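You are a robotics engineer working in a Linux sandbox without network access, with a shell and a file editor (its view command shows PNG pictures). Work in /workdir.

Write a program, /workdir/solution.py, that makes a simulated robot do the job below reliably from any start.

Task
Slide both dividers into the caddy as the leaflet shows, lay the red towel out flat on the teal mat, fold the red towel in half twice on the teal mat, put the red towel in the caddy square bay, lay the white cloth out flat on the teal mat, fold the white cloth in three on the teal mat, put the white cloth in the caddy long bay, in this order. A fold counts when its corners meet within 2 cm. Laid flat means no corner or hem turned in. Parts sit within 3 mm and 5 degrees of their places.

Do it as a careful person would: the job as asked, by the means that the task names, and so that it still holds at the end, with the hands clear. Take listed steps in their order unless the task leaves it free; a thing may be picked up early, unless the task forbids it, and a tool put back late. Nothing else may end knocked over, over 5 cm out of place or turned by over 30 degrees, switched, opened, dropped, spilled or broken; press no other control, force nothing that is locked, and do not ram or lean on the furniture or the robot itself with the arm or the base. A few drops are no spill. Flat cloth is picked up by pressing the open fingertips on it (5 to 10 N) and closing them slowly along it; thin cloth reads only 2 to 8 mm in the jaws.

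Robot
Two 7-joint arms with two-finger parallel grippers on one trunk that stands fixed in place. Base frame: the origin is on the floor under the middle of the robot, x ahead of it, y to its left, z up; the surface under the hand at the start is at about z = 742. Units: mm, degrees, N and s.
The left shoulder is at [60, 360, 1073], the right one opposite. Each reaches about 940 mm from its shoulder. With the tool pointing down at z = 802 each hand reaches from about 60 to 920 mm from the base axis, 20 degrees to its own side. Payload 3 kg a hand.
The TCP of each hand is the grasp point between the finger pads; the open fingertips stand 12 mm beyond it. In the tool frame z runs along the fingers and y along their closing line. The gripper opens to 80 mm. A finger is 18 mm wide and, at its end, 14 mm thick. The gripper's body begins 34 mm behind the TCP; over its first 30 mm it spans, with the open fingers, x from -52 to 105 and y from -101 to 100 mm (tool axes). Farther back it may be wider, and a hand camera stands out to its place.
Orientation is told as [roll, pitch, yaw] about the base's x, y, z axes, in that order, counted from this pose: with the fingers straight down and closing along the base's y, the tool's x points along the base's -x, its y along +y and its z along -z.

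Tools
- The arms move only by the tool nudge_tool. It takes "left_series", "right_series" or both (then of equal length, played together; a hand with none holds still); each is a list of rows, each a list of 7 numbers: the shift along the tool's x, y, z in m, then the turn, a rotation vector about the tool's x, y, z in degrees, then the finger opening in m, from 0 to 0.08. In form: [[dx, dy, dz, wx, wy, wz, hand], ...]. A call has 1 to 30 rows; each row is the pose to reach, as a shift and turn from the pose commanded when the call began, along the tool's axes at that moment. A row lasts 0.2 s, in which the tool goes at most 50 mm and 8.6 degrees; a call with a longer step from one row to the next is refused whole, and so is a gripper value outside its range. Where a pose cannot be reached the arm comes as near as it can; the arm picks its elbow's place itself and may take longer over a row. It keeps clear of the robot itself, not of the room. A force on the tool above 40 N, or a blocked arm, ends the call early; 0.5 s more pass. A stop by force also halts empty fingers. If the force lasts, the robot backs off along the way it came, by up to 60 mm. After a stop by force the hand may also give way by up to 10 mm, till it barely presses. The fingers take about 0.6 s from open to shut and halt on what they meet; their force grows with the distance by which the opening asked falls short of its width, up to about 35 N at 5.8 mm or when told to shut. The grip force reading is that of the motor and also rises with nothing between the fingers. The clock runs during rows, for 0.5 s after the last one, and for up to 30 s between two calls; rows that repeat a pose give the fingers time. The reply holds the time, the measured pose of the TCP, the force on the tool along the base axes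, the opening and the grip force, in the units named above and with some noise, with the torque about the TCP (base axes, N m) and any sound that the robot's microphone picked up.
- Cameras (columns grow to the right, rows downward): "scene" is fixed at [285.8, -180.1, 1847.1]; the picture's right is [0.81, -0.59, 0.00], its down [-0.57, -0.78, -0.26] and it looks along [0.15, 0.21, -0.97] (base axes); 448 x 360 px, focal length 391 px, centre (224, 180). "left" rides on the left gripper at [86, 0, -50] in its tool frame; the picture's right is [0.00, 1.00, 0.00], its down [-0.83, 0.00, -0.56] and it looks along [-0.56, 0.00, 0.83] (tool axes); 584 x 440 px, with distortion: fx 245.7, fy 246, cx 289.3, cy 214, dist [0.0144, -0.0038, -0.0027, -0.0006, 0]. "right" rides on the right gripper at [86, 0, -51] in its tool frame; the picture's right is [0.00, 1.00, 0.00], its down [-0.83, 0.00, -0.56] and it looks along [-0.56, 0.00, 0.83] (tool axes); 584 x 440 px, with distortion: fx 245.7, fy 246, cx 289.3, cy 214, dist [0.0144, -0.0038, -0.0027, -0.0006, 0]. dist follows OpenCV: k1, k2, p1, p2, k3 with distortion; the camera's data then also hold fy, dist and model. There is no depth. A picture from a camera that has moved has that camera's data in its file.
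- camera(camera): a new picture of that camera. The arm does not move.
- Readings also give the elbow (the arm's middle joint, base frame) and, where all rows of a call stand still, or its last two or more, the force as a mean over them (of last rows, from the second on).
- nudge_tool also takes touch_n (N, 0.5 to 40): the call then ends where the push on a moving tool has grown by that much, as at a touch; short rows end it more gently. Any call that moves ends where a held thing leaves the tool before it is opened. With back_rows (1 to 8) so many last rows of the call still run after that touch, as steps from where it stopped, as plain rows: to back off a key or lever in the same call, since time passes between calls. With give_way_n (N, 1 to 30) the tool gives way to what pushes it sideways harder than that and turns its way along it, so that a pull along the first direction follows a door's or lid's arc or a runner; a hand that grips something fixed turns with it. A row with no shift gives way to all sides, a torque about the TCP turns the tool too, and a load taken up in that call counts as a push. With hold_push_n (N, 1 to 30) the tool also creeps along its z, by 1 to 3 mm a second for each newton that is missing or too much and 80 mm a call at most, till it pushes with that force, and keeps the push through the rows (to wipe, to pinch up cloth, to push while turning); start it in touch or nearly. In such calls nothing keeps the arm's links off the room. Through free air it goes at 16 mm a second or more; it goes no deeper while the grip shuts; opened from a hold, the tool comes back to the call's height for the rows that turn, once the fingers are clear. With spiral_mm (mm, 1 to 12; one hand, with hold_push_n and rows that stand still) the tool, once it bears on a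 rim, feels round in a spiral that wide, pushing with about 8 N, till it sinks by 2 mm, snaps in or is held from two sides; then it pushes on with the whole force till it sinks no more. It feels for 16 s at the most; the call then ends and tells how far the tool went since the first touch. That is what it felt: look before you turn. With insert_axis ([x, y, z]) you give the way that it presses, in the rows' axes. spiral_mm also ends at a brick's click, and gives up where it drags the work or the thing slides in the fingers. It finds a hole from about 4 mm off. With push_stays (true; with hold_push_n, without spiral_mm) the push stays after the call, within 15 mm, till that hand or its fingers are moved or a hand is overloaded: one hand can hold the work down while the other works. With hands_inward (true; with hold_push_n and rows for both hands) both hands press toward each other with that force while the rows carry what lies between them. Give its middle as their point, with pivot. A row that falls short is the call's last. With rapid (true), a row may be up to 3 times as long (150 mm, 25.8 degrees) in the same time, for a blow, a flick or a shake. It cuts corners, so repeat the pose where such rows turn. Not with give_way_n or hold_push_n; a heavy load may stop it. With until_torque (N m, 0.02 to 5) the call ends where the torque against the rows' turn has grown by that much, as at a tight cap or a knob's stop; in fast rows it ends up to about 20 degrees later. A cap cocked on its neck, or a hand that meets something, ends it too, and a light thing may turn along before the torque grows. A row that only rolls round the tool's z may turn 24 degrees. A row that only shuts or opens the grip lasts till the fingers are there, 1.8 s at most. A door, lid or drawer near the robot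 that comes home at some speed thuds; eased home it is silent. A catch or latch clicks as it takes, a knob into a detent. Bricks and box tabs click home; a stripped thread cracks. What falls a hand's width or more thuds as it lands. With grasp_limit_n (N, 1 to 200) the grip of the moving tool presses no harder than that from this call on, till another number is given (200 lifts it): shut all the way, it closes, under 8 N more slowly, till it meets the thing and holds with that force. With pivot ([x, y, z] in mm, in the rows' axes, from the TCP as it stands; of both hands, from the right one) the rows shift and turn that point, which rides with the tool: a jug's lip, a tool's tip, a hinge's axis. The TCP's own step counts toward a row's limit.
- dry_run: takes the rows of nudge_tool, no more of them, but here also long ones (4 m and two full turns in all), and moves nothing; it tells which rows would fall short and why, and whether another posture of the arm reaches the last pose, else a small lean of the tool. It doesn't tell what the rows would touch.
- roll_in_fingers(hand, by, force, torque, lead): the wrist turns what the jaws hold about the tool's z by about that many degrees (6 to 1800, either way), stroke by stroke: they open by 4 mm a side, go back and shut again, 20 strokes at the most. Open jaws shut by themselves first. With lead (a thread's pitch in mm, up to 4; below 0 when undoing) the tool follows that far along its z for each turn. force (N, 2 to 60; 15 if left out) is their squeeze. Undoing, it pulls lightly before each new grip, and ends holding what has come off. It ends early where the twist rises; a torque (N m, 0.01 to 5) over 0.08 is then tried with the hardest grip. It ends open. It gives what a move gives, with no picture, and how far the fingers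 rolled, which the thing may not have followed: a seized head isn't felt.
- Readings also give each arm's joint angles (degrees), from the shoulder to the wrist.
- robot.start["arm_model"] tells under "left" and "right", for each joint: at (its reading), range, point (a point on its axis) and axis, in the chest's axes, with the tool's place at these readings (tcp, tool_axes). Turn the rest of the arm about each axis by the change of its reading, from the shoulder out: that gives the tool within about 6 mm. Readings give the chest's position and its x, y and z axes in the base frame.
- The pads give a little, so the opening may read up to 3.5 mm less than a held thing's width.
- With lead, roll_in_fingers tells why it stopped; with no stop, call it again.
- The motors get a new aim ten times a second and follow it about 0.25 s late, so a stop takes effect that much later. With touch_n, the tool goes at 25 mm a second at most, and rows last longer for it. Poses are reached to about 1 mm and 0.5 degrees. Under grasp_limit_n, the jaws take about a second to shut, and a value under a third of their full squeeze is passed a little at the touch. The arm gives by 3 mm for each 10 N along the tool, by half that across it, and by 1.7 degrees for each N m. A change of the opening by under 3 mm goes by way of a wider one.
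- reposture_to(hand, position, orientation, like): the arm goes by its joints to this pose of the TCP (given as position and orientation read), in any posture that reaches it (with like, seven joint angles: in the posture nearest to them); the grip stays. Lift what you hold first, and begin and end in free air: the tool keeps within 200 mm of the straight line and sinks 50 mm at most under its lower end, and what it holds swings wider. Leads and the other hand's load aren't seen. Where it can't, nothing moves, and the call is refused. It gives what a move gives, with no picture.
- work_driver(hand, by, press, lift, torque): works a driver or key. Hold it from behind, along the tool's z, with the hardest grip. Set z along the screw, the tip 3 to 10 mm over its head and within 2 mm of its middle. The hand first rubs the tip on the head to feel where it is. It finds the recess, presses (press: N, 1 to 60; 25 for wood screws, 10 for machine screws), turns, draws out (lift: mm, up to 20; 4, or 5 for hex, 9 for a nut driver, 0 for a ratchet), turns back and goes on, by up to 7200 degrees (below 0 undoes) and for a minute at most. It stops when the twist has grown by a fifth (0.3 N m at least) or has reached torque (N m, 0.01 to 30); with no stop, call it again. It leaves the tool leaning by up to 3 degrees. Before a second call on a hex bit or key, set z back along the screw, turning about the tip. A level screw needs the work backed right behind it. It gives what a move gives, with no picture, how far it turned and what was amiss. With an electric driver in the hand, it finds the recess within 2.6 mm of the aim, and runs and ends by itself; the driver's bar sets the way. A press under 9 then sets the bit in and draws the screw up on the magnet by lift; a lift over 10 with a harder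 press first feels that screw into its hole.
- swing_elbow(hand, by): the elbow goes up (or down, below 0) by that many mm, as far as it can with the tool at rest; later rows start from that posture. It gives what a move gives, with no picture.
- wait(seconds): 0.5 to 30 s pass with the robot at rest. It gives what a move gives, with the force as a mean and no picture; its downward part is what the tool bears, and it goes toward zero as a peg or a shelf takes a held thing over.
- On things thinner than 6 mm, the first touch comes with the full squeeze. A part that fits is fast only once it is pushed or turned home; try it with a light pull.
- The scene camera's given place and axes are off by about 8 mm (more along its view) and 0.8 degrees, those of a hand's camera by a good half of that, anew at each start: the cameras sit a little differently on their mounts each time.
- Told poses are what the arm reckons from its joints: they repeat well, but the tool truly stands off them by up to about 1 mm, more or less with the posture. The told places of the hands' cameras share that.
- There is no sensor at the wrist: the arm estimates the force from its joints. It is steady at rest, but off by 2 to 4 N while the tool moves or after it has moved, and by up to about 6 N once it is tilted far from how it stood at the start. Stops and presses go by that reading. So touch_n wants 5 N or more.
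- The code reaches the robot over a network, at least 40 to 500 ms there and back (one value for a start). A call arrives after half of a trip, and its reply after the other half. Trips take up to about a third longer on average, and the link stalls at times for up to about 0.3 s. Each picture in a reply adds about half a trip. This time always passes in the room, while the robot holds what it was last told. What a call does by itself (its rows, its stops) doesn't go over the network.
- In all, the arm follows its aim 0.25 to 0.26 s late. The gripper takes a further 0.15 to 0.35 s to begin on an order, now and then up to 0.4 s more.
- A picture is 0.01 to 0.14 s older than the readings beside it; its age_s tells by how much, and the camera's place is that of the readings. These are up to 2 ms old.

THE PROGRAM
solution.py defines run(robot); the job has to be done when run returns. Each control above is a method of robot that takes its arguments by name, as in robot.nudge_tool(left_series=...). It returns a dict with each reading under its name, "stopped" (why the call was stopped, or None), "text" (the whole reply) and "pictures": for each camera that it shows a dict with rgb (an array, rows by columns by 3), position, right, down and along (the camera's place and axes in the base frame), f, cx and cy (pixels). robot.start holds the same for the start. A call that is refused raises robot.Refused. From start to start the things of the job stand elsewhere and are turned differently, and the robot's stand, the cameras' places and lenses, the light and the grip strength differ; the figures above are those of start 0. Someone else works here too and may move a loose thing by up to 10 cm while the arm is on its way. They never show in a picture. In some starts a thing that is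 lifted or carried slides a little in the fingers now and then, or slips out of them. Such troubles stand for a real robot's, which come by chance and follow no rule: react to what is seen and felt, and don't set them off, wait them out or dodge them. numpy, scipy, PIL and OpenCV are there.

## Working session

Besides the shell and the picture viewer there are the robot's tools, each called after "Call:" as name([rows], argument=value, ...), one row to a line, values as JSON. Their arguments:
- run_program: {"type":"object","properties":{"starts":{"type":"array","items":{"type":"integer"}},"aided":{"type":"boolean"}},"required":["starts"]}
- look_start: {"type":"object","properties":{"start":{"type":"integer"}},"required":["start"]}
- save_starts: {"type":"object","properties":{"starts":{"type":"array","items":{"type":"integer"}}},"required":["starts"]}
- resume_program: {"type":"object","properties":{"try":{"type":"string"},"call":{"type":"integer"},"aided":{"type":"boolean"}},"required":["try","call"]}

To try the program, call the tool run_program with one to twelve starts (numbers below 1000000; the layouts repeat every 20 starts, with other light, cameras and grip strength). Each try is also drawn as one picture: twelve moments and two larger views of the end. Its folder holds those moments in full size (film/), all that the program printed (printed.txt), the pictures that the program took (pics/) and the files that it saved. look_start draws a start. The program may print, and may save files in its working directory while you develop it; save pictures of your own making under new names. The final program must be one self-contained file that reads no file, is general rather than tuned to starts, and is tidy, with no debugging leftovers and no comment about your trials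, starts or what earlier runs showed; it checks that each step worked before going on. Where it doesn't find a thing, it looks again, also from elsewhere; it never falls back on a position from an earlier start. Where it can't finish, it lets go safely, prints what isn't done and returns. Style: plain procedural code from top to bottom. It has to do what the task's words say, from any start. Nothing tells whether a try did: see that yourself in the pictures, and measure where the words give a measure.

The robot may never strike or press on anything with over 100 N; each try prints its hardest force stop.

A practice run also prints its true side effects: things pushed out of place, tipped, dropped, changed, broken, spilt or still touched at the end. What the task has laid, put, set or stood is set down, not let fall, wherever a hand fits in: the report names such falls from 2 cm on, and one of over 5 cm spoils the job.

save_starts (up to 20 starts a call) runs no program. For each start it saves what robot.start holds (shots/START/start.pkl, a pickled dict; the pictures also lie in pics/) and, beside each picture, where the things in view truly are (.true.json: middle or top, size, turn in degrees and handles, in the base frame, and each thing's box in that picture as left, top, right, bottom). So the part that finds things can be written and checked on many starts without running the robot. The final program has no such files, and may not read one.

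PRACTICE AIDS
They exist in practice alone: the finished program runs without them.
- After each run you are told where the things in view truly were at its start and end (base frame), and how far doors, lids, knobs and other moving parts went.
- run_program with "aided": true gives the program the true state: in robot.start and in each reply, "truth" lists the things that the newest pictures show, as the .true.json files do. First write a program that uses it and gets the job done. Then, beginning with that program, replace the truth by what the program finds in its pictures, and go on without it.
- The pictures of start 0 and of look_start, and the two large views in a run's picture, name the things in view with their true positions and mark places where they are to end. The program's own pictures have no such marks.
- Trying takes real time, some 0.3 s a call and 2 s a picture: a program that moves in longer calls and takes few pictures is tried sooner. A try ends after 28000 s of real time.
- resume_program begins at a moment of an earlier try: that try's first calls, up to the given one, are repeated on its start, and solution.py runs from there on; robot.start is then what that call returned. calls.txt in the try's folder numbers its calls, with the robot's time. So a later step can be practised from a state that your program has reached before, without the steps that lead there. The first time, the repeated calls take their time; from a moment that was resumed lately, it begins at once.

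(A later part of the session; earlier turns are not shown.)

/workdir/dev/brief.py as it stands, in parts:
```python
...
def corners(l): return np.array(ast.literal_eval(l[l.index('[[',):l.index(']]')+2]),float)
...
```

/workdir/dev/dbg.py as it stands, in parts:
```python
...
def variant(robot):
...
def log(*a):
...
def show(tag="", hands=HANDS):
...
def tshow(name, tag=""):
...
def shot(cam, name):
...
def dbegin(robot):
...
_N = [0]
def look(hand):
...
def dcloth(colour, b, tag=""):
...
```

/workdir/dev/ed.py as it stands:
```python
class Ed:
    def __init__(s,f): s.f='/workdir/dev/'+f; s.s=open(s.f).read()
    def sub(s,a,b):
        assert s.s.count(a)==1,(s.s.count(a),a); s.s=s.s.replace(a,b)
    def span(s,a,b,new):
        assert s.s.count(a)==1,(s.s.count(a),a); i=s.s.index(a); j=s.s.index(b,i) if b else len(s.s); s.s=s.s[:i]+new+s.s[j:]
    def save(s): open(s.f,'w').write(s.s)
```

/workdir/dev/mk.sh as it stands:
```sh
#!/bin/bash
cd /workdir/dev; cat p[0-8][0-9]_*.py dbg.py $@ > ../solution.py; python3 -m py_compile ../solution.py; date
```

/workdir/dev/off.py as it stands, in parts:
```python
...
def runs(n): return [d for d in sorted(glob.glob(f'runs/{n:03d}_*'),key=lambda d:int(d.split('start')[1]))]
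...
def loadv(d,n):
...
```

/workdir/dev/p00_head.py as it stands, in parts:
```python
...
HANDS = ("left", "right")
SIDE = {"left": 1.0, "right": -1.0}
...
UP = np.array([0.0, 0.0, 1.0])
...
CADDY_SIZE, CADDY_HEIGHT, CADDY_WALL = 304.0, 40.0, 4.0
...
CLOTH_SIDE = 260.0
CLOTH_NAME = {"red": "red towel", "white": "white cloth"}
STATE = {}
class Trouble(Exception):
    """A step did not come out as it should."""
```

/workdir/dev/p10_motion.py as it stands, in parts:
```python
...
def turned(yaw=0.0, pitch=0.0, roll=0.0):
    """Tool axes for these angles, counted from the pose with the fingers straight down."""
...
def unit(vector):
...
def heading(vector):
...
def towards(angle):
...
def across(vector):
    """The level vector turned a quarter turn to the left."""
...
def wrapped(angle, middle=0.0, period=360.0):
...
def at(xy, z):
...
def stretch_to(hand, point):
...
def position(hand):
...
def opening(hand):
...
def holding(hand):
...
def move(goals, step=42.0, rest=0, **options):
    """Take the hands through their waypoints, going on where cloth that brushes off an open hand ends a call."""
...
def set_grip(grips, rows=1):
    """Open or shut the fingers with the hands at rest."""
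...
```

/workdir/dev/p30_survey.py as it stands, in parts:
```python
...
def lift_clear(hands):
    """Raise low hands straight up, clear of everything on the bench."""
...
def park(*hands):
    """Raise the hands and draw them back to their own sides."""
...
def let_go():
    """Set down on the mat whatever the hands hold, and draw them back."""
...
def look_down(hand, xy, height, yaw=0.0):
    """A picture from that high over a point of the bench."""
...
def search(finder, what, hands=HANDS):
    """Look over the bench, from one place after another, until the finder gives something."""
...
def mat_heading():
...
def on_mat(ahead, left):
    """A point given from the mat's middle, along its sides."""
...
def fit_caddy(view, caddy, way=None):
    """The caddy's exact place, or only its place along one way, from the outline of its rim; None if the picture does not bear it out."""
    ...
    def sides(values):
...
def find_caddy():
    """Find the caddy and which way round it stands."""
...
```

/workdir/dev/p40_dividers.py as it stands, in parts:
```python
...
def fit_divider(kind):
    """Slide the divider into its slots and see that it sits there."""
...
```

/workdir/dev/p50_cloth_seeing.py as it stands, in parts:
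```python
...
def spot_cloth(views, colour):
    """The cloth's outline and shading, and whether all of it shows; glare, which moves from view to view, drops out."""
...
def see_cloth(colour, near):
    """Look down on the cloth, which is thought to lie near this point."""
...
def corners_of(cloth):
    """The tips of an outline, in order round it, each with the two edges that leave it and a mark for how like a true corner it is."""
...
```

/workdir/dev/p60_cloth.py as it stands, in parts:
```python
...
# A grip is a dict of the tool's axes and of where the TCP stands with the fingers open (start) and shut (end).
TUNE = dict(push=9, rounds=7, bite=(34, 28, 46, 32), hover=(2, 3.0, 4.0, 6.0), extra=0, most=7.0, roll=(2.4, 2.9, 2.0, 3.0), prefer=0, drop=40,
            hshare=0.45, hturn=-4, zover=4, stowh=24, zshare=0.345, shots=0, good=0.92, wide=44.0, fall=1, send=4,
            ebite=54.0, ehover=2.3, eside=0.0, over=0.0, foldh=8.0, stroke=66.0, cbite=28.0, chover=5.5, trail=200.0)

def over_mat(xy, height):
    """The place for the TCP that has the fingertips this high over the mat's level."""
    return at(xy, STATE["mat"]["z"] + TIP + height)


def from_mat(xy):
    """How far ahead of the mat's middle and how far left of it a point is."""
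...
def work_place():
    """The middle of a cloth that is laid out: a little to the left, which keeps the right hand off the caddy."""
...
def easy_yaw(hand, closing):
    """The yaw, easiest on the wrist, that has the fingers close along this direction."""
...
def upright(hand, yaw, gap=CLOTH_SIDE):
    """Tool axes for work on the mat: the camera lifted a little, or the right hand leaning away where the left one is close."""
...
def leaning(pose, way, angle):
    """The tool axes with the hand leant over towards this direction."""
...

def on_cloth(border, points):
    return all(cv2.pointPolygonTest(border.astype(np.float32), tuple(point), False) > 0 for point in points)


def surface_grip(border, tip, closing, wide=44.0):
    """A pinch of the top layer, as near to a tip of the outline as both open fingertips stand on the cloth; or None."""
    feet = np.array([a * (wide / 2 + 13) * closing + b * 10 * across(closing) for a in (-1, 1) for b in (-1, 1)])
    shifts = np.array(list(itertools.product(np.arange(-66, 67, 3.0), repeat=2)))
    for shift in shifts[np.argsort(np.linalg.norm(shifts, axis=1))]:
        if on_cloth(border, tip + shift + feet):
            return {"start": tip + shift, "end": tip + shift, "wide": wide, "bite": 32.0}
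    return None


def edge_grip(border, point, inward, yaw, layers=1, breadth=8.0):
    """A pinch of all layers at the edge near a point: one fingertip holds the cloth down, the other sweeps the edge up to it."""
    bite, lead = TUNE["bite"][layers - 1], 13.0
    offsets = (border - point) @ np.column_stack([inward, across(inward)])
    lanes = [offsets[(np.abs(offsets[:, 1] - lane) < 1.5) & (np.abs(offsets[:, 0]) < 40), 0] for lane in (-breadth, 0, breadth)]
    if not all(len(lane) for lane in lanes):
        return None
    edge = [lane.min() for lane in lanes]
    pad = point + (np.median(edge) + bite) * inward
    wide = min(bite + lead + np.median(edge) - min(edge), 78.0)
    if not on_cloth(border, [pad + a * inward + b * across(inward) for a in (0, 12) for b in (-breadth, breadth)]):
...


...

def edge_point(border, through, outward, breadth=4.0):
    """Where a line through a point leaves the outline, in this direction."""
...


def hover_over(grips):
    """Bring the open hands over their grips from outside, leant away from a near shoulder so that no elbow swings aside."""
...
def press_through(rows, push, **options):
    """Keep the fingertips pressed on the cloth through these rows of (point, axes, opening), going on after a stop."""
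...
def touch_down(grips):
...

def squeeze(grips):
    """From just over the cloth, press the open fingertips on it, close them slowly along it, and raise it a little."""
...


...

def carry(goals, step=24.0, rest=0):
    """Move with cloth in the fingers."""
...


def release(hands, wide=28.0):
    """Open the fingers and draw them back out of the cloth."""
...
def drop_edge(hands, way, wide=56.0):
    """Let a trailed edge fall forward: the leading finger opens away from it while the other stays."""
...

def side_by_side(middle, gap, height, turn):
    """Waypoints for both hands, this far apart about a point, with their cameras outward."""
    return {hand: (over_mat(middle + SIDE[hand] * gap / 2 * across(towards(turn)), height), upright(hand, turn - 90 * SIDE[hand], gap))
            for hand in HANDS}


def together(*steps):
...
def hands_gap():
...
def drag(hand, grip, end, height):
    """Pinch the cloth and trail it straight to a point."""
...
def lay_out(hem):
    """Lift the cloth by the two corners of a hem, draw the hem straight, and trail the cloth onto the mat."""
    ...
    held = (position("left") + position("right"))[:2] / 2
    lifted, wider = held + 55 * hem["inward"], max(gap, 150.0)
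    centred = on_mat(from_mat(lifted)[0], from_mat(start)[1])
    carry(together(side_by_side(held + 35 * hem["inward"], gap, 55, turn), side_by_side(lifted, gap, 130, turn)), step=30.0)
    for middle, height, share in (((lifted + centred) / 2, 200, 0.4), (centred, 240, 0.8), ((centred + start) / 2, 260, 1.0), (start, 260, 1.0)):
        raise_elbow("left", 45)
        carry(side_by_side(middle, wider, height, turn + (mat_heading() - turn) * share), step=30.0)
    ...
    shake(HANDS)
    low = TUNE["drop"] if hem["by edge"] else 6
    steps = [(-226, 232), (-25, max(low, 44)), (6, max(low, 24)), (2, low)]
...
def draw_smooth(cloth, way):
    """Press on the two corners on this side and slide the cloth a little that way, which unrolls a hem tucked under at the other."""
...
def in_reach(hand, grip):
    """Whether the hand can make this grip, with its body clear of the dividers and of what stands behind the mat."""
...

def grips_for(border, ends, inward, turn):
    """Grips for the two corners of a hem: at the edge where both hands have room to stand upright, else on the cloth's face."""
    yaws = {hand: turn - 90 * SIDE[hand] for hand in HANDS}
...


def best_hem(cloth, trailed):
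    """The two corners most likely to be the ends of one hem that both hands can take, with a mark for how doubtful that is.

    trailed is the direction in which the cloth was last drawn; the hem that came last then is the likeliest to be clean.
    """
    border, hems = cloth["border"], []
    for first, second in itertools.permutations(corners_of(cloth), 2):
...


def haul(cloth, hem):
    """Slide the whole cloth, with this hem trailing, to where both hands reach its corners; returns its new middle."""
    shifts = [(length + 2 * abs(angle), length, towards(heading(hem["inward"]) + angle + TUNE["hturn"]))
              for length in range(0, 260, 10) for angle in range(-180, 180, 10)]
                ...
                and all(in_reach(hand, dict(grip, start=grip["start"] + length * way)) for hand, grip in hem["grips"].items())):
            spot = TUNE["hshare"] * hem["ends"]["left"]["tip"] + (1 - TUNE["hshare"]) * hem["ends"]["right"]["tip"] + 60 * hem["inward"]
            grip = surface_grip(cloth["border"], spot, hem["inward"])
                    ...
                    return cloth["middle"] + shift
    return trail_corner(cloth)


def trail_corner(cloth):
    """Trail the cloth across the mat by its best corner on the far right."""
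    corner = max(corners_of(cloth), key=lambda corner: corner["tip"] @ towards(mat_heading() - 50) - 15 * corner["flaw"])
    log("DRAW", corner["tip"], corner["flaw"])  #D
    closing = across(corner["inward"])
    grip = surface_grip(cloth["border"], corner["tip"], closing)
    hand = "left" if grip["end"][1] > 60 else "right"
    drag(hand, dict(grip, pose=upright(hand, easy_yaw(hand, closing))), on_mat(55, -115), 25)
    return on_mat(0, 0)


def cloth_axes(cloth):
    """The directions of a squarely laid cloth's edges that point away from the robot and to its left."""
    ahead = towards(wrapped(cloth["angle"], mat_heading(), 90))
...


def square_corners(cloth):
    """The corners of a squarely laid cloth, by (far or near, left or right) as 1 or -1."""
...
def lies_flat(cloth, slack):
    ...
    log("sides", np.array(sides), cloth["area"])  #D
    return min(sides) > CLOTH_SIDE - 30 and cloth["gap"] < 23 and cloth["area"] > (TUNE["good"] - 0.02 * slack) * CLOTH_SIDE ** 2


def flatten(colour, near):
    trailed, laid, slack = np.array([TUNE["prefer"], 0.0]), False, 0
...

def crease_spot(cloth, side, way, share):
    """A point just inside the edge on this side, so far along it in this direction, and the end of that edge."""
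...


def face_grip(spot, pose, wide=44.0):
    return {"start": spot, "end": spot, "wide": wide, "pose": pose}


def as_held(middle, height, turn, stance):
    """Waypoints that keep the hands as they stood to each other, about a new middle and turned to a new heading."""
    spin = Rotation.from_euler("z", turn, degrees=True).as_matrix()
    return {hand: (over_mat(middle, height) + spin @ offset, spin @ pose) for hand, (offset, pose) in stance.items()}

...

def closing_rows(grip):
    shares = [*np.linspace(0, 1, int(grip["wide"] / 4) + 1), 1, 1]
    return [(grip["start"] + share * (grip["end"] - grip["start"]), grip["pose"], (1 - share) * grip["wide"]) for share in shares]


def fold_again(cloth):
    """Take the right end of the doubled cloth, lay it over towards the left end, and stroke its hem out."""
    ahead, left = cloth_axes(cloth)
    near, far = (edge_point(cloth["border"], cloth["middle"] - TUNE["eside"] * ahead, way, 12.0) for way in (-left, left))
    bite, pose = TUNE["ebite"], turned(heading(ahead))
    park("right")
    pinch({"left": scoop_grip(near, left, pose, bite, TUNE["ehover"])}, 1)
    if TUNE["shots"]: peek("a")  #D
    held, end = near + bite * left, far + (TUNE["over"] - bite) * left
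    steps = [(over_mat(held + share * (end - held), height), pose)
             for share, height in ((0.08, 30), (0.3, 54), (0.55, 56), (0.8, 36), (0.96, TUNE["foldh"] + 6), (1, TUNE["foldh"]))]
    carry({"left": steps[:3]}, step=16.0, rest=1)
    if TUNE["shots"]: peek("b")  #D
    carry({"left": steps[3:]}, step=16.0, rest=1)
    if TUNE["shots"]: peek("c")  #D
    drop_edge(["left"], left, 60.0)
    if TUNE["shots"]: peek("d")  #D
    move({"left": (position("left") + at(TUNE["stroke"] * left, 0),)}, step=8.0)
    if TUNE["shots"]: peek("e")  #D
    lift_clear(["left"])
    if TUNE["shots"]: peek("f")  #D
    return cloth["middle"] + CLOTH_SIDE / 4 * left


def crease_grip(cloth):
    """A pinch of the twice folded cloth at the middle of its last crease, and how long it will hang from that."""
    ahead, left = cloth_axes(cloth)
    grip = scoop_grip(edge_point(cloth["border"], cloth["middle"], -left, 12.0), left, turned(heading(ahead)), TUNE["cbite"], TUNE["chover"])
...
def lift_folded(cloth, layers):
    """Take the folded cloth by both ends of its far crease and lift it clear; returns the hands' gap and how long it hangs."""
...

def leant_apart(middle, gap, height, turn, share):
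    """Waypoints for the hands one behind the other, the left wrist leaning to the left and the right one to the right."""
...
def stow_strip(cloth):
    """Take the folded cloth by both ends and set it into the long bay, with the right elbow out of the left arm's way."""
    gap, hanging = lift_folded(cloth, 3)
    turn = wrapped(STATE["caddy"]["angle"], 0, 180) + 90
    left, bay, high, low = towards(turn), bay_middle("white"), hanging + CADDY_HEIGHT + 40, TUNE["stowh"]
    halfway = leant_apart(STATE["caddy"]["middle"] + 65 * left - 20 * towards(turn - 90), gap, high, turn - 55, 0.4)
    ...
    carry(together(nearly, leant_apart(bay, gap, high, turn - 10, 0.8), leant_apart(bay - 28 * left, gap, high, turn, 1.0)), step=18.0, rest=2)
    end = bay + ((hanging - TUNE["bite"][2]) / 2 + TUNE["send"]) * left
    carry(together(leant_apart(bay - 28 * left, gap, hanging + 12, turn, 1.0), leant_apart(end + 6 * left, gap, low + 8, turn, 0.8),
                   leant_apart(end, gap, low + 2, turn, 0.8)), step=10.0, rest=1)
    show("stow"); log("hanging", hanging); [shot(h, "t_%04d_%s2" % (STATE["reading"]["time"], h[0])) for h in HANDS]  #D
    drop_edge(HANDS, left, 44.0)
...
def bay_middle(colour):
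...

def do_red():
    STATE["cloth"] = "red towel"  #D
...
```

```bash
cd /workdir/dev; cat > /tmp/e3.py <<'EOF'
import sys; sys.path.insert(0,'/workdir/dev')
from ed import Ed
e=Ed('p60_cloth.py')
e.span('TUNE = dict(','def over_mat(','''TUNE = dict(rounds=7, zover=-6, zstroke=14, shots=0, sbite=44.0, shover=2.7,
            ebite=54.0, eside=0.0, over=8.0, foldh=8.0, stroke=40.0, tug=0, cbite=36.0, chover=5.5)


''')
e.sub('''def on_cloth(border, points):''','''def towing(place, pose):
    """The waypoint, with the wrist leant away from the robot where the hand is near and high, so that no elbow swings aside."""
    angle = np.interp(from_mat(place[:2])[0], (-125, -5), (25, 0)) * np.interp(place[2] - STATE["mat"]["z"], (50, 140), (0, 1))
    return place, leaning(pose, towards(mat_heading()), angle)


def on_cloth(border, points):''')
e.sub('''def surface_grip(border, tip, closing, wide=44.0):
    """A pinch of the top layer, as near to a tip of the outline as both open fingertips stand on the cloth; or None."""
    feet = np.array([a * (wide / 2 + 13) * closing''','''def face_grip(spot, pose, wide=44.0):
    """A pinch of the top layer round a spot."""
    return {"start": spot, "end": spot, "wide": wide, "bite": 32.0, "pose": pose}


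def surface_grip(border, tip, closing, pose):
    """A pinch of the top layer, as near to a tip of the outline as both open fingertips stand on the cloth; or None."""
    feet = np.array([a * 35 * closing''')
e.sub('''            return {"start": tip + shift, "end": tip + shift, "wide": wide, "bite": 32.0}''','''            return face_grip(tip + shift, pose)''')
e.span('def edge_grip(','def edge_point(','''def edge_grip(border, point, inward, yaw):
    """A pinch of the hem near a point, or None: one fingertip holds the cloth down, the other sweeps the hem up to it."""
    bite, lead, breadth = 34.0, 13.0, 8.0
    offsets = (border - point) @ np.column_stack([inward, across(inward)])
    lanes = [offsets[(np.abs(offsets[:, 1] - lane) < 1.5) & (np.abs(offsets[:, 0]) < 40), 0] for lane in (-breadth, 0, breadth)]
    if not all(len(lane) for lane in lanes):
        return None
    edge = [lane.min() for lane in lanes]
    pad = point + (np.median(edge) + bite) * inward
    wide = min(bite + lead + np.median(edge) - min(edge), 78.0)
    if not on_cloth(border, [pad + a * inward + b * across(inward) for a in (0, 12) for b in (-breadth, breadth)]):
        return None
    return {"start": pad - wide / 2 * inward, "end": pad + 2 * inward, "wide": wide, "bite": bite, "pose": leaning(turned(yaw), inward, -2.4)}


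def scoop_grip(edge, inward, pose, bite, thickness):
    """A pinch of all layers: one fingertip hovers just over the cloth while the other scrapes along the mat and sweeps the edge up to it."""
    rows = []
    for outer in np.linspace(-12, bite, int((12 + bite) / 3.5) + 1):
        lean = min(math.degrees(math.asin(thickness / (bite - outer + 14))), 7.0)
        rows.append((edge + (bite + outer) / 2 * inward, leaning(pose, inward, -lean), bite - outer))
    return {"start": rows[0][0], "end": rows[-1][0], "wide": rows[0][2], "bite": bite, "pose": rows[0][1], "rows": rows}


def corner_grip(hand, border, tip, inward, turn):
    """A pinch of the hem as near to a corner as there is room for the fingertips and, if it can be, for the hand; or None."""
    sideways = -SIDE[hand] * across(towards(turn))
    grips = [grip for inset in range(16, 40, 2) if (grip := edge_grip(border, tip + inset * sideways, inward, turn - 90 * SIDE[hand]))]
    return max(grips, key=lambda grip: in_reach(hand, grip), default=None)


''')
e.span('def squeeze(grips):','def carry(','''def closing_rows(grip):
    """The rows of (point, axes, opening) that shut a grip slowly."""
    rows = grip.get("rows") or [(grip["start"] + share * (grip["end"] - grip["start"]), grip["pose"], (1 - share) * grip["wide"])
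                                for share in np.linspace(0, 1, int(grip["wide"] / 4) + 1)]
    return rows + rows[-1:] * 2


def squeeze(grips):
    """From just over the cloth, press the open fingertips on it, close them slowly along it, and raise it a little."""
    press_through({hand: closing_rows(grip) for hand, grip in grips.items()}, 9.0)
    set_grip({hand: 0.0 for hand in grips})
    show("pinched", list(grips))  #D
    move({hand: (position(hand) + 10 * UP, None, 0.0) for hand in grips}, step=4.0, rest=2)
    log("raised", *[opening(hand) for hand in grips])  #D


def pinch(grips, tries=3):
    """Take hold of the cloth by these grips; an empty hand tries again, a little wider."""
    hover_over(grips)
    empty = grips
    for _ in range(tries):
        touch_down(empty)
        squeeze(empty)
        empty = {hand: dict(grip, wide=min(grip["wide"] + 6, 78.0)) for hand, grip in empty.items() if not holding(hand)}
        if not empty:
            return
        move({hand: (over_mat(grip["start"], 24), None, grip["wide"]) for hand, grip in empty.items()}, step=10.0, rest=3)
    release(grips)
    raise Trouble("the fingers did not catch the cloth")


''')
e.sub('''def side_by_side(middle''','''def stroke_out(hands, way, wide, length):
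    """Let a trailed edge fall forward, and brush it down with the trailing finger."""
    drop_edge(hands, way, wide)
    move({hand: (position(hand) + at(length * way, 0),) for hand in hands}, step=8.0)
    lift_clear(hands)


def side_by_side(middle''')
e.sub('''    return {hand: (over_mat(middle + SIDE[hand] * gap / 2 * across(towards(turn)), height), upright(hand, turn - 90 * SIDE[hand], gap))
            for hand in HANDS}''','''    return {hand: towing(over_mat(middle + SIDE[hand] * gap / 2 * across(towards(turn)), height), upright(hand, turn - 90 * SIDE[hand], gap))
            for hand in HANDS}''')
e.sub('''    lifted, wider = held + 55 * hem["inward"], max(gap, 150.0)
    centred = on_mat(from_mat(lifted)[0], from_mat(start)[1])
    carry(together(side_by_side(held + 35 * hem["inward"], gap, 55, turn), side_by_side(lifted, gap, 130, turn)), step=30.0)''','''    lifted, wider = held + 55 * hem["inward"], max(gap, 150.0)
    if way @ towards(mat_heading()) > 0:
        lifted = on_mat(max(from_mat(lifted)[0], 30), from_mat(lifted)[1])
    centred = on_mat(from_mat(lifted)[0], from_mat(start)[1])
    carry(together(side_by_side(held + 0.6 * (lifted - held), gap, 55, turn), side_by_side(lifted, gap, 130, turn)), step=30.0)''')
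e.sub('low = TUNE["drop"] if','low = 40 if')
e.span('def grips_for(','def best_hem(','''def grips_for(border, ends, inward, turn, by_edge):
    """Grips for the two corners of a hem: at the edge if that is wished and both hands have room to stand upright, else on the face."""
    grips = {hand: corner_grip(hand, border, ends[hand]["tip"], inward, turn) for hand in HANDS}
    if by_edge and all(grips.values()) and np.linalg.norm(grips["left"]["end"] - grips["right"]["end"]) > 118:
        return grips, True
    grips = {hand: surface_grip(border, ends[hand]["tip"], inward, None) for hand in HANDS}
    gap = np.linalg.norm(grips["left"]["end"] - grips["right"]["end"]) if all(grips.values()) else 0.0
    if gap < 100:
        return None, False
    return {hand: dict(grips[hand], pose=upright(hand, turn - 90 * SIDE[hand], gap)) for hand in HANDS}, False


''')
e.sub('def best_hem(cloth, trailed):','def best_hem(cloth, trailed, folded):')
e.sub('''is the likeliest to be clean.
''','''is the likeliest to be clean.
    Only a far hem is taken by its edge, and none while the cloth lies folded.
''')
e.sub('grips_for(border, ends, inward, turn)\n','grips_for(border, ends, inward, turn, not folded and inward @ towards(turn) < 0)\n')
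e.sub('+ angle + TUNE["hturn"]))','+ angle - 4))')
e.span('            spot = TUNE["hshare"]','    return trail_corner(cloth)','''            spot = 0.45 * hem["ends"]["left"]["tip"] + 0.55 * hem["ends"]["right"]["tip"] + 60 * hem["inward"]
            for hand in sorted(HANDS, key=lambda each: stretch_to(each, spot)):
                grip = surface_grip(cloth["border"], spot, hem["inward"], turned(easy_yaw(hand, hem["inward"])))
                if grip and in_reach(hand, grip):
                    log("FETCH", grip["end"], shift, hand)  #D
                    drag(hand, grip, grip["end"] + shift, 12)
                    return cloth["middle"] + shift
''')
e.span('def trail_corner(cloth):','def cloth_axes(','''def trail_corner(cloth):
    """Trail the cloth across the mat by its best corner on the far right."""
    for corner in sorted(corners_of(cloth), key=lambda corner: 15 * corner["flaw"] - corner["tip"] @ towards(mat_heading() - 50)):
        hand, closing = "left" if corner["tip"][1] > 40 else "right", across(corner["inward"])
        grip = surface_grip(cloth["border"], corner["tip"], closing, upright(hand, easy_yaw(hand, closing)))
        if grip and in_reach(hand, grip):
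            log("DRAW", corner["tip"], corner["flaw"])  #D
            drag(hand, grip, on_mat(55, -90), 25)
            return on_mat(0, 0)
    raise Trouble("no corner of the cloth is in reach")


''')
e.sub('(TUNE["good"] - 0.02 * slack)','(0.925 - 0.02 * slack)')
e.span('def flatten(colour, near):','def crease_spot(','''def flatten(colour, near, trailed, folded):
    """Lay the cloth out until it lies flat in the work place; trailed tells which hem to prefer at first."""
    laid, slack = False, 0
    for done in itertools.count():
        cloth = see_cloth(colour, near)
        near = cloth["middle"]
        dcloth(colour, cloth)  #D
        if lies_flat(cloth, slack) and np.linalg.norm(near - work_place()) < 45:
            return cloth
        if done == TUNE["rounds"]:
            if cloth["area"] > 0.8 * CLOTH_SIDE ** 2: log("NOTFLAT"); return cloth  #D
            raise Trouble("it does not lie flat")
        hem = best_hem(cloth, trailed, folded)
        try:
            if laid and cloth["area"] > 0.8 * CLOTH_SIDE ** 2 and cloth["gap"] < 35:
                log("SMOOTH")  #D
                laid, slack = False, min(slack + 1, 2)
                near = draw_smooth(cloth, -unit(trailed))
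            elif not hem:
                near = trail_corner(cloth)
            elif not all(in_reach(hand, hem["grips"][hand]) for hand in HANDS):
                trailed = 2 * hem["inward"]
                near = haul(cloth, hem)
            else:
                log("LAY", hem["grips"]["left"]["end"], hem["grips"]["right"]["end"], hem["turn"], hem["doubt"], hem["by edge"])  #D
                trailed, laid, folded = 1.5 * lay_out(hem), hem["by edge"], False
                near = work_place()
        except Trouble as trouble:
            print(f"{CLOTH_NAME[colour]}: {trouble}")
            log("TROUBLE", trouble); show()  #D
            let_go()


''')
e.span('def face_grip(spot, pose, wide=44.0):\n    return','def leant_apart(','''def pinch_crease(cloth, share):
    """Pinch up both ends of a crease at this share of the way from the far hem; returns the near ends of the two sides."""
    ahead, left = cloth_axes(cloth)
    spots = {hand: crease_spot(cloth, SIDE[hand] * left, -ahead, share) for hand in HANDS}
    pinch({hand: face_grip(spots[hand][0], upright(hand, heading(ahead) - 90 * SIDE[hand])) for hand in HANDS})
    return {hand: spots[hand][1] for hand in HANDS}


def fold_in_half(cloth):
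    """Lift the cloth by a crease across its middle until the halves hang from it, and trail them onto the mat, crease far."""
    pinch_crease(cloth, 0.5)
    turn, way, place = heading(cloth_axes(cloth)[0]), towards(mat_heading()), on_mat(12, 20)
    middle, gap, end = (position("left") + position("right"))[:2] / 2, hands_gap() + 2, place + (CLOTH_SIDE / 4 - 6) * way
    carry(together(side_by_side(middle, gap, 80, turn), side_by_side(middle - 30 * way, gap, 140, turn),
                   side_by_side(end - 200 * way, gap, 140, mat_heading())), step=18.0, rest=1)
    carry(together(*[side_by_side(end - back * way, gap, height, mat_heading()) for back, height in ((195, 130), (55, 18), (30, 10), (0, 7))]),
          step=18.0, rest=1)
    release(HANDS)
    return place


def peek(tag, hands=("left",)):  #D
    [shot(h, "t_%04d_%s%s" % (STATE["reading"]["time"], h[0], tag)) for h in hands]; tshow(STATE["cloth"], "hang")  #D


def fold_again(cloth):
    """Take the right end of the doubled cloth, lay it over towards the left end, and brush its hem out."""
    ahead, left = cloth_axes(cloth)
    near, far = (edge_point(cloth["border"], cloth["middle"] - TUNE["eside"] * ahead, way, 12.0) for way in (-left, left))
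    bite, pose = TUNE["ebite"], turned(heading(ahead))
    park("right")
    pinch({"left": scoop_grip(near, left, pose, bite, 2.3)}, 1)
    held, end = near + bite * left, far + (TUNE["over"] - bite) * left
    steps = [(over_mat(held + share * (end - held), height), pose)
             for share, height in ((0.08, 30), (0.3, 54), (0.55, 56), (0.8, 36), (0.96, TUNE["foldh"] + 6), (1, TUNE["foldh"]))]
    carry({"left": steps}, step=16.0, rest=1)
    peek("c")  #D
    if TUNE["tug"]:
        drop_edge(["left"], left, 48.0)
        spot, pose = position("left")[:2], leaning(pose, left, -8)
        press_through({"left": [(spot + share * TUNE["tug"] * left, pose, 48.0) for share in (0, 0, 0, 0.2, 0.4, 0.6, 0.8, 1, 1)]}, 4.0)
        move({"left": [(over_mat(spot + along * left, TUNE["foldh"] + 4),) for along in (TUNE["tug"] + 2, TUNE["stroke"])]}, step=8.0)
        lift_clear(["left"])
    else:
        stroke_out(["left"], left, 48.0, TUNE["stroke"])
    return cloth["middle"] + CLOTH_SIDE / 4 * left


def fold_in_three(cloth):
    """Pinch a crease a third of the way in from the far hem and draw it over to the near hem."""
    ahead, ends = cloth_axes(cloth)[0], pinch_crease(cloth, 0.345)
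    carry({hand: [(over_mat(ends[hand] + (20 - TUNE["zover"] + back) * ahead, height),) for back, height in ((130, 30), (75, 42), (25, 24), (0, 8))]
           for hand in HANDS}, step=16.0, rest=1)
    if TUNE["zstroke"]:
        stroke_out(HANDS, -ahead, 36.0, TUNE["zstroke"])
    else:
        release(HANDS)
    return cloth["middle"] - CLOTH_SIDE / 4 * ahead


def stow_square(cloth):
    """Take the folded towel by its last crease and trail it over the rim into the square bay."""
    ahead, left = cloth_axes(cloth)
    turn = wrapped(STATE["caddy"]["angle"], 0, 90)
    way, bay = towards(turn), bay_middle("red")
    grip = scoop_grip(edge_point(cloth["border"], cloth["middle"] - 6 * ahead, -left, 12.0), left, turned(heading(ahead) - 180), TUNE["cbite"], TUNE["chover"])
    park("right")
    pinch({"left": grip}, 1)
    hanging = np.linalg.norm(edge_point(cloth["border"], grip["end"], left) - grip["end"])
    bay, end = bay - 6 * across(way), (hanging - grip["bite"]) / 2 - 6
    carry({"left": [(over_mat(grip["end"] + 0.25 * hanging * left, 0.6 * hanging), turned(heading(ahead) - 180)),
                    (over_mat(grip["end"] + 0.6 * hanging * left, hanging + 75),),
                    (over_mat(bay - 112 * way, hanging + 75), turned(turn - 90))]}, step=18.0, rest=2)
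    peek("1")  #D
    steps = [(-112, hanging + 30), (-72, hanging + 14), (-50, hanging - 8), (end - 8, 30), (end, 18)]
    carry({"left": [(over_mat(bay + along * way, height),) for along, height in steps]}, step=12.0, rest=1)
    peek("2")  #D
    drop_edge(["left"], way, 36.0)
    lift_clear(["left"])


def lift_strip(cloth):
    """Take the folded cloth by both ends of its far edge and lift it clear; returns the hands' gap and how long it hangs."""
    (ahead, left), corners = cloth_axes(cloth), square_corners(cloth)
    edges = {hand: edge_point(cloth["border"], corners[1, SIDE[hand]] - 25 * SIDE[hand] * left, ahead, 9.0) for hand in HANDS}
    if np.linalg.norm(edges["left"] - edges["right"]) < 170:
        raise Trouble("the folded cloth has an odd shape")
    grips = {hand: scoop_grip(edges[hand], -ahead, turned(heading(ahead) - 90 * SIDE[hand]), TUNE["sbite"], TUNE["shover"]) for hand in HANDS}
    pinch(grips)
    held, gap = (grips["left"]["end"] + grips["right"]["end"]) / 2, hands_gap()
    hanging = np.linalg.norm(edge_point(cloth["border"], held, -ahead) - held)
    carry(together(side_by_side(held - 0.1 * hanging * ahead, gap, 0.6 * hanging, heading(ahead)),
                   side_by_side(held + 30 * ahead, gap, hanging + CADDY_HEIGHT + 35, heading(ahead))), step=16.0)
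    peek("1", HANDS)  #D
    return gap, hanging


''')
e.sub('gap, hanging = lift_folded(cloth, 3)','gap, hanging = lift_strip(cloth)')
e.sub('hanging + CADDY_HEIGHT + 40, TUNE["stowh"]','hanging + CADDY_HEIGHT + 40, 24')
e.sub('(hanging - TUNE["bite"][2]) / 2 + TUNE["send"]','(hanging - TUNE["sbite"]) / 2 + 4')
e.sub('''    show("stow"); log("hanging", hanging); [shot(h, "t_%04d_%s2" % (STATE["reading"]["time"], h[0])) for h in HANDS]  #D''','''    show("stow"); log("hanging", hanging); peek("2", HANDS)  #D''')
e.span('def do_red():','','')
e.save()
EOF
python3 /tmp/e3.py; cat > p70_job.py <<'EOF'
# ---------------------------------------------------------------- the job

def check_folded(cloth, length, width):
    """Make sure that the cloth's outline is a full rectangle of about this size."""
    if abs(cloth["length"] - length) > 20 or abs(cloth["width"] - width) > 22 or cloth["gap"] > 30:
        log("BADFOLD")  #D
        raise Trouble("the corners of a fold do not meet")


def fold_up(colour):
    """Lay the cloth out flat and fold it, beginning afresh if a fold comes out wrong; returns it as last seen."""
    folds = {"red": ((fold_in_half, CLOTH_SIDE, CLOTH_SIDE / 2), (fold_again, CLOTH_SIDE / 2, CLOTH_SIDE / 2)),
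             "white": ((fold_in_three, CLOTH_SIDE, CLOTH_SIDE / 3 + 5),)}[colour]
    near = search(lambda view: spot_cloth([view], colour), CLOTH_NAME[colour])["middle"]
    trailed, folded = towards(mat_heading()) * (colour == "red"), False
    for _ in range(3):
        cloth = flatten(colour, near, trailed, folded)
        try:
            for fold, length, width in folds:
                near = fold(cloth)
                cloth = see_cloth(colour, near)
                dcloth(colour, cloth, {"fold_again": "F2"}.get(fold.__name__, "F1"))  #D
                check_folded(cloth, length, width)
            return cloth
        except Trouble as trouble:
            print(f"{CLOTH_NAME[colour]}: {trouble}")
            log("TROUBLE", trouble); show()  #D
            let_go()
            trailed, folded = towards(mat_heading()) * (4 if colour == "red" else -4), True
    raise Trouble("its folds do not come out right")


def put_away(colour):
    """Flatten and fold the cloth, and put it into its bay."""
    STATE["cloth"] = CLOTH_NAME[colour]; log("VAR", colour)  #D
    cloth = fold_up(colour)
    (stow_square if colour == "red" else stow_strip)(cloth)
    park("left")
    look_down("right", bay_middle(colour), 340); log("CLOTH", _N[0], "END", bay_middle(colour)); tshow(CLOTH_NAME[colour]); tshow("caddy")  #D
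EOF
cat > e35.py <<'EOF'
def run(robot):
    import traceback
    dbegin(robot); v=variant(robot)
    k=[0,1,2,3,4,5,6,8,9,10,13,16].index(v)
    var=[dict(eside=0,over=8),dict(eside=20,over=8),dict(eside=20,over=2,tug=12),dict(eside=10,over=12,ebite=46.0),dict(eside=20,over=8,foldh=5.5),dict(eside=10,over=2,tug=8,ebite=60.0)][k%6]
    var.update([dict(cbite=36.0),dict(cbite=28.0),dict(cbite=44.0)][(k//2)%3])
    var.update([dict(sbite=44.0,zover=-6,zstroke=14),dict(sbite=34.0,zover=-10,zstroke=14),dict(sbite=52.0,zover=-6,zstroke=0),dict(sbite=40.0,zover=-12,zstroke=24)][k%4])
    TUNE.update(var,rounds=5); log('TUNE',var)
    for name,step in (('survey',survey),('long',lambda:fit_divider('long')),('short',lambda:fit_divider('short')),('red',lambda:put_away('red')),('white',lambda:put_away('white'))):
        t0=STATE['reading']['time']
        CAP[0]=t0+{'long':260,'short':200,'red':480}.get(name,900)
        try: step(); log('DONE',name)
        except Exception as t:
            print('FAILED',name,t); log('FAILED',name,traceback.format_exc()[-500:] if not isinstance(t,(Trouble,TimeoutError)) else t); show()
            if time.time()-_T0>CAP[1]: return
            CAP[0]=1e9
            try: let_go()
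            except Exception as t: log('FAILED let_go',t)
EOF
cat >> dbg.py <<'EOF'
CAP = [1e9, 4000]
_watch = watch_arm
def watch_arm():
    _watch()
    if STATE["reading"]["time"] > CAP[0] or time.time() - _T0 > CAP[1]: raise TimeoutError("cap")
EOF
./mk.sh e35.py; python3 undefined.py; sed -n '/^def crease_spot/,/^def pinch_crease/p;/^def leant_apart/,$p' p60_cloth.py
```

```text
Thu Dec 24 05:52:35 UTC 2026
TUNE missing set() unused {'shots'}
def crease_spot(cloth, side, way, share):
    """A point just inside the edge on this side, so far along it in this direction, and the end of that edge."""
    through = cloth["middle"] + (CLOTH_SIDE / 2 - 35) * side
    first, last = (edge_point(cloth["border"], through, each) for each in (-way, way))
    spot = edge_point(cloth["border"], first + share * (last - first), side) - 17 * side
    return spot, spot + (1 - share) * (last - first)


def pinch_crease(cloth, share):
def leant_apart(middle, gap, height, turn, share):
    """Waypoints for the hands one behind the other, the left wrist leaning to the left and the right one to the right."""
    poses = {hand: leaning(turned(turn - 90 * SIDE[hand]), towards(turn), share * lean) for hand, lean in (("left", 14), ("right", -12))}
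    return {hand: (at(middle + SIDE[hand] * gap / 2 * across(towards(turn)), STATE["mat"]["z"] + height) - TIP * pose[:, 2], pose)
            for hand, pose in poses.items()}


def stow_strip(cloth):
    """Take the folded cloth by both ends and set it into the long bay, with the right elbow out of the left arm's way."""
    gap, hanging = lift_strip(cloth)
    turn = wrapped(STATE["caddy"]["angle"], 0, 180) + 90
    left, bay, high, low = towards(turn), bay_middle("white"), hanging + CADDY_HEIGHT + 40, 24
    halfway = leant_apart(STATE["caddy"]["middle"] + 65 * left - 20 * towards(turn - 90), gap, high, turn - 55, 0.4)
    carry(halfway, step=18.0)
    STATE["reading"] = STATE["robot"].swing_elbow(hand="right", by=-60)
    nearly = leant_apart(bay + 50 * left, gap, high, turn - 30, 0.6)
    carry(together(nearly, leant_apart(bay, gap, high, turn - 10, 0.8), leant_apart(bay - 28 * left, gap, high, turn, 1.0)), step=18.0, rest=2)
    end = bay + ((hanging - TUNE["sbite"]) / 2 + 4) * left
    carry(together(leant_apart(bay - 28 * left, gap, hanging + 12, turn, 1.0), leant_apart(end + 6 * left, gap, low + 8, turn, 0.8),
                   leant_apart(end, gap, low + 2, turn, 0.8)), step=10.0, rest=1)
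    show("stow"); log("hanging", hanging); peek("2", HANDS)  #D
    drop_edge(HANDS, left, 44.0)
    move({hand: (position(hand) + 80 * UP,) for hand in HANDS}, step=16.0)
    move({"left": [nearly["left"], halfway["left"]]})


def bay_middle(colour):
    inner = CADDY_SIZE / 2 - CADDY_WALL
    if colour == "red":
        return in_caddy(STATE["caddy"], (SHORT_SLOT - 2 - inner) / 2, (LONG_SLOT + 2 + inner) / 2)
    return in_caddy(STATE["caddy"], 0, (LONG_SLOT - 2 - inner) / 2)
```

```bash
cd /workdir/dev; cat > p70_job.py <<'EOF'
# ---------------------------------------------------------------- the job

def has_size(cloth, length, width):
    """Whether the cloth's outline is a full rectangle of about this size."""
    return abs(cloth["length"] - length) < 20 and abs(cloth["width"] - width) < 22 and cloth["gap"] < 30


def fold_up(colour):
    """Lay the cloth out flat and fold it, beginning afresh if a fold comes out wrong; returns it as last seen."""
    folds = {"red": ((fold_in_half, (CLOTH_SIDE, CLOTH_SIDE / 2)), (fold_again, (CLOTH_SIDE / 2, CLOTH_SIDE / 2))),
             "white": ((fold_in_three, (CLOTH_SIDE, CLOTH_SIDE / 3 + 5)),)}[colour]
    near = search(lambda view: spot_cloth([view], colour), CLOTH_NAME[colour])["middle"]
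    trailed, folded, done = towards(mat_heading()) * (colour == "red"), False, 0
    for _ in range(3 * len(folds)):
        if done == 0:
            cloth = flatten(colour, near, trailed, folded)
        fold, size = folds[done]
        try:
            near = fold(cloth)
        except Trouble as trouble:
            print(f"{CLOTH_NAME[colour]}: {trouble}")
            log("TROUBLE", trouble); show()  #D
            let_go()
            near = cloth["middle"]
        cloth = see_cloth(colour, near)
        dcloth(colour, cloth, "F%d" % (done + 1))  #D
        if has_size(cloth, *size):
            done += 1
        elif done == 0 or not has_size(cloth, *folds[done - 1][1]):
            log("BADFOLD")  #D
            near, trailed, folded, done = cloth["middle"], towards(mat_heading()) * (4 if colour == "red" else -4), True, 0
        if done == len(folds):
            return cloth
    raise Trouble("its folds do not come out right")


def follow_caddy():
    """See where the caddy stands by now."""
    park("right")
    caddy = fit_caddy(look("right"), STATE["caddy"])
    log("follow", caddy and caddy["middle"], caddy and caddy["angle"]); tshow("caddy")  #D
    if caddy is None:
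        find_caddy()
    else:
        STATE["caddy"] = caddy


def put_away(colour):
    """Flatten and fold the cloth, and put it into its bay."""
    STATE["cloth"] = CLOTH_NAME[colour]; log("VAR", colour)  #D
    cloth = fold_up(colour)
    follow_caddy()
    (stow_square if colour == "red" else stow_strip)(cloth)
    park("left")
    look_down("right", bay_middle(colour), 340); log("CLOTH", _N[0], "END", bay_middle(colour)); tshow(CLOTH_NAME[colour]); tshow("caddy")  #D
EOF
./mk.sh e35.py; python3 undefined.py; cd /workdir; python3 - <<'EOF'
exec(open('/workdir/dev/off.py').read())
for d in runs(42):
    L=[l.split() for l in open(d+'/log.txt')]
    n=[int(l[2]) for l in L if l[1:2]==['look'] and l[5]=='search' and l[3]=='left']
    for k in n[1:3]:
        v=loadv(d,k)
        if 'caddy' not in STATE: continue
        out=[]
        for c in ('red','white'):
            r=spot_cloth([v],c); out.append(None if r is None else (r['middle'].round().tolist(),int(r['length']),int(r['width']),r['whole']))
        print(d[-7:],k,v['place'].round(),out)
EOF
```

```text
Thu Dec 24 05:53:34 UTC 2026
TUNE missing set() unused {'shots'}
_start0 12 [ 521.  291. 1186.] [([445.0, 310.0], 159, 152, True), ([643.0, 305.0], 179, 162, True)]
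_start0 33 [ 522.  292. 1186.] [([444.0, 310.0], 160, 152, True), ([643.0, 305.0], 179, 162, True)]
_start1 12 [ 524.  290. 1197.] [([445.0, 311.0], 160, 152, True), ([642.0, 306.0], 178, 163, True)]
_start1 21 [ 526.  288. 1196.] [([445.0, 312.0], 160, 152, True), ([643.0, 307.0], 179, 162, True)]
_start2 12 [ 512.  285. 1194.] [([446.0, 312.0], 158, 152, True), ([644.0, 305.0], 179, 162, True)]
_start2 41 [ 512.  287. 1193.] [([446.0, 311.0], 158, 152, True), ([644.0, 305.0], 179, 163, True)]
_start4 12 [ 520.  292. 1191.] [([447.0, 311.0], 158, 151, True), ([645.0, 306.0], 180, 163, True)]
_start4 21 [ 520.  290. 1191.] [([447.0, 312.0], 158, 151, True), ([645.0, 307.0], 179, 163, True)]
_start8 12 [ 521.  290. 1194.] [([445.0, 311.0], 159, 152, True), ([642.0, 306.0], 178, 161, True)]
_start8 21 [ 522.  290. 1194.] [([445.0, 311.0], 159, 152, True), ([643.0, 306.0], 178, 161, True)]
_start9 12 [ 518.  292. 1192.] [([446.0, 310.0], 160, 152, True), ([644.0, 305.0], 178, 163, True)]
_start9 21 [ 518.  292. 1193.] [([446.0, 310.0], 160, 152, True), ([643.0, 305.0], 178, 163, True)]
start10 12 [ 523.  288. 1192.] [([446.0, 311.0], 159, 151, True), ([643.0, 305.0], 178, 163, True)]
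start10 33 [ 524.  287. 1193.] [([446.0, 311.0], 160, 152, True), ([644.0, 305.0], 178, 162, True)]
start11 12 [ 525.  296. 1188.] [([446.0, 311.0], 161, 153, True), ([643.0, 305.0], 179, 162, True)]
start11 21 [ 526.  294. 1189.] [([446.0, 311.0], 161, 153, True), ([643.0, 306.0], 178, 162, True)]
start13 12 [ 520.  285. 1188.] [([445.0, 311.0], 159, 152, True), ([643.0, 305.0], 178, 162, True)]
start13 16 [ 520.  285. 1188.] [([445.0, 310.0], 159, 152, True), ([643.0, 304.0], 178, 162, True)]
start15 12 [ 521.  292. 1192.] [([446.0, 311.0], 160, 152, True), ([644.0, 304.0], 178, 163, True)]
start15 33 [ 521.  290. 1192.] [([445.0, 311.0], 160, 152, True), ([643.0, 305.0], 179, 162, True)]
start16 12 [ 523.  290. 1192.] [([445.0, 310.0], 159, 151, True), ([643.0, 306.0], 178, 162, True)]
start16 25 [ 523.  288. 1192.] [([445.0, 310.0], 159, 151, True), ([642.0, 306.0], 177, 162, True)]
start23 12 [ 520.  291. 1187.] [([446.0, 311.0], 159, 152, True), ([644.0, 304.0], 180, 164, True)]
start23 33 [ 521.  290. 1187.] [([446.0, 312.0], 159, 152, True), ([644.0, 305.0], 179, 164, True)]
```

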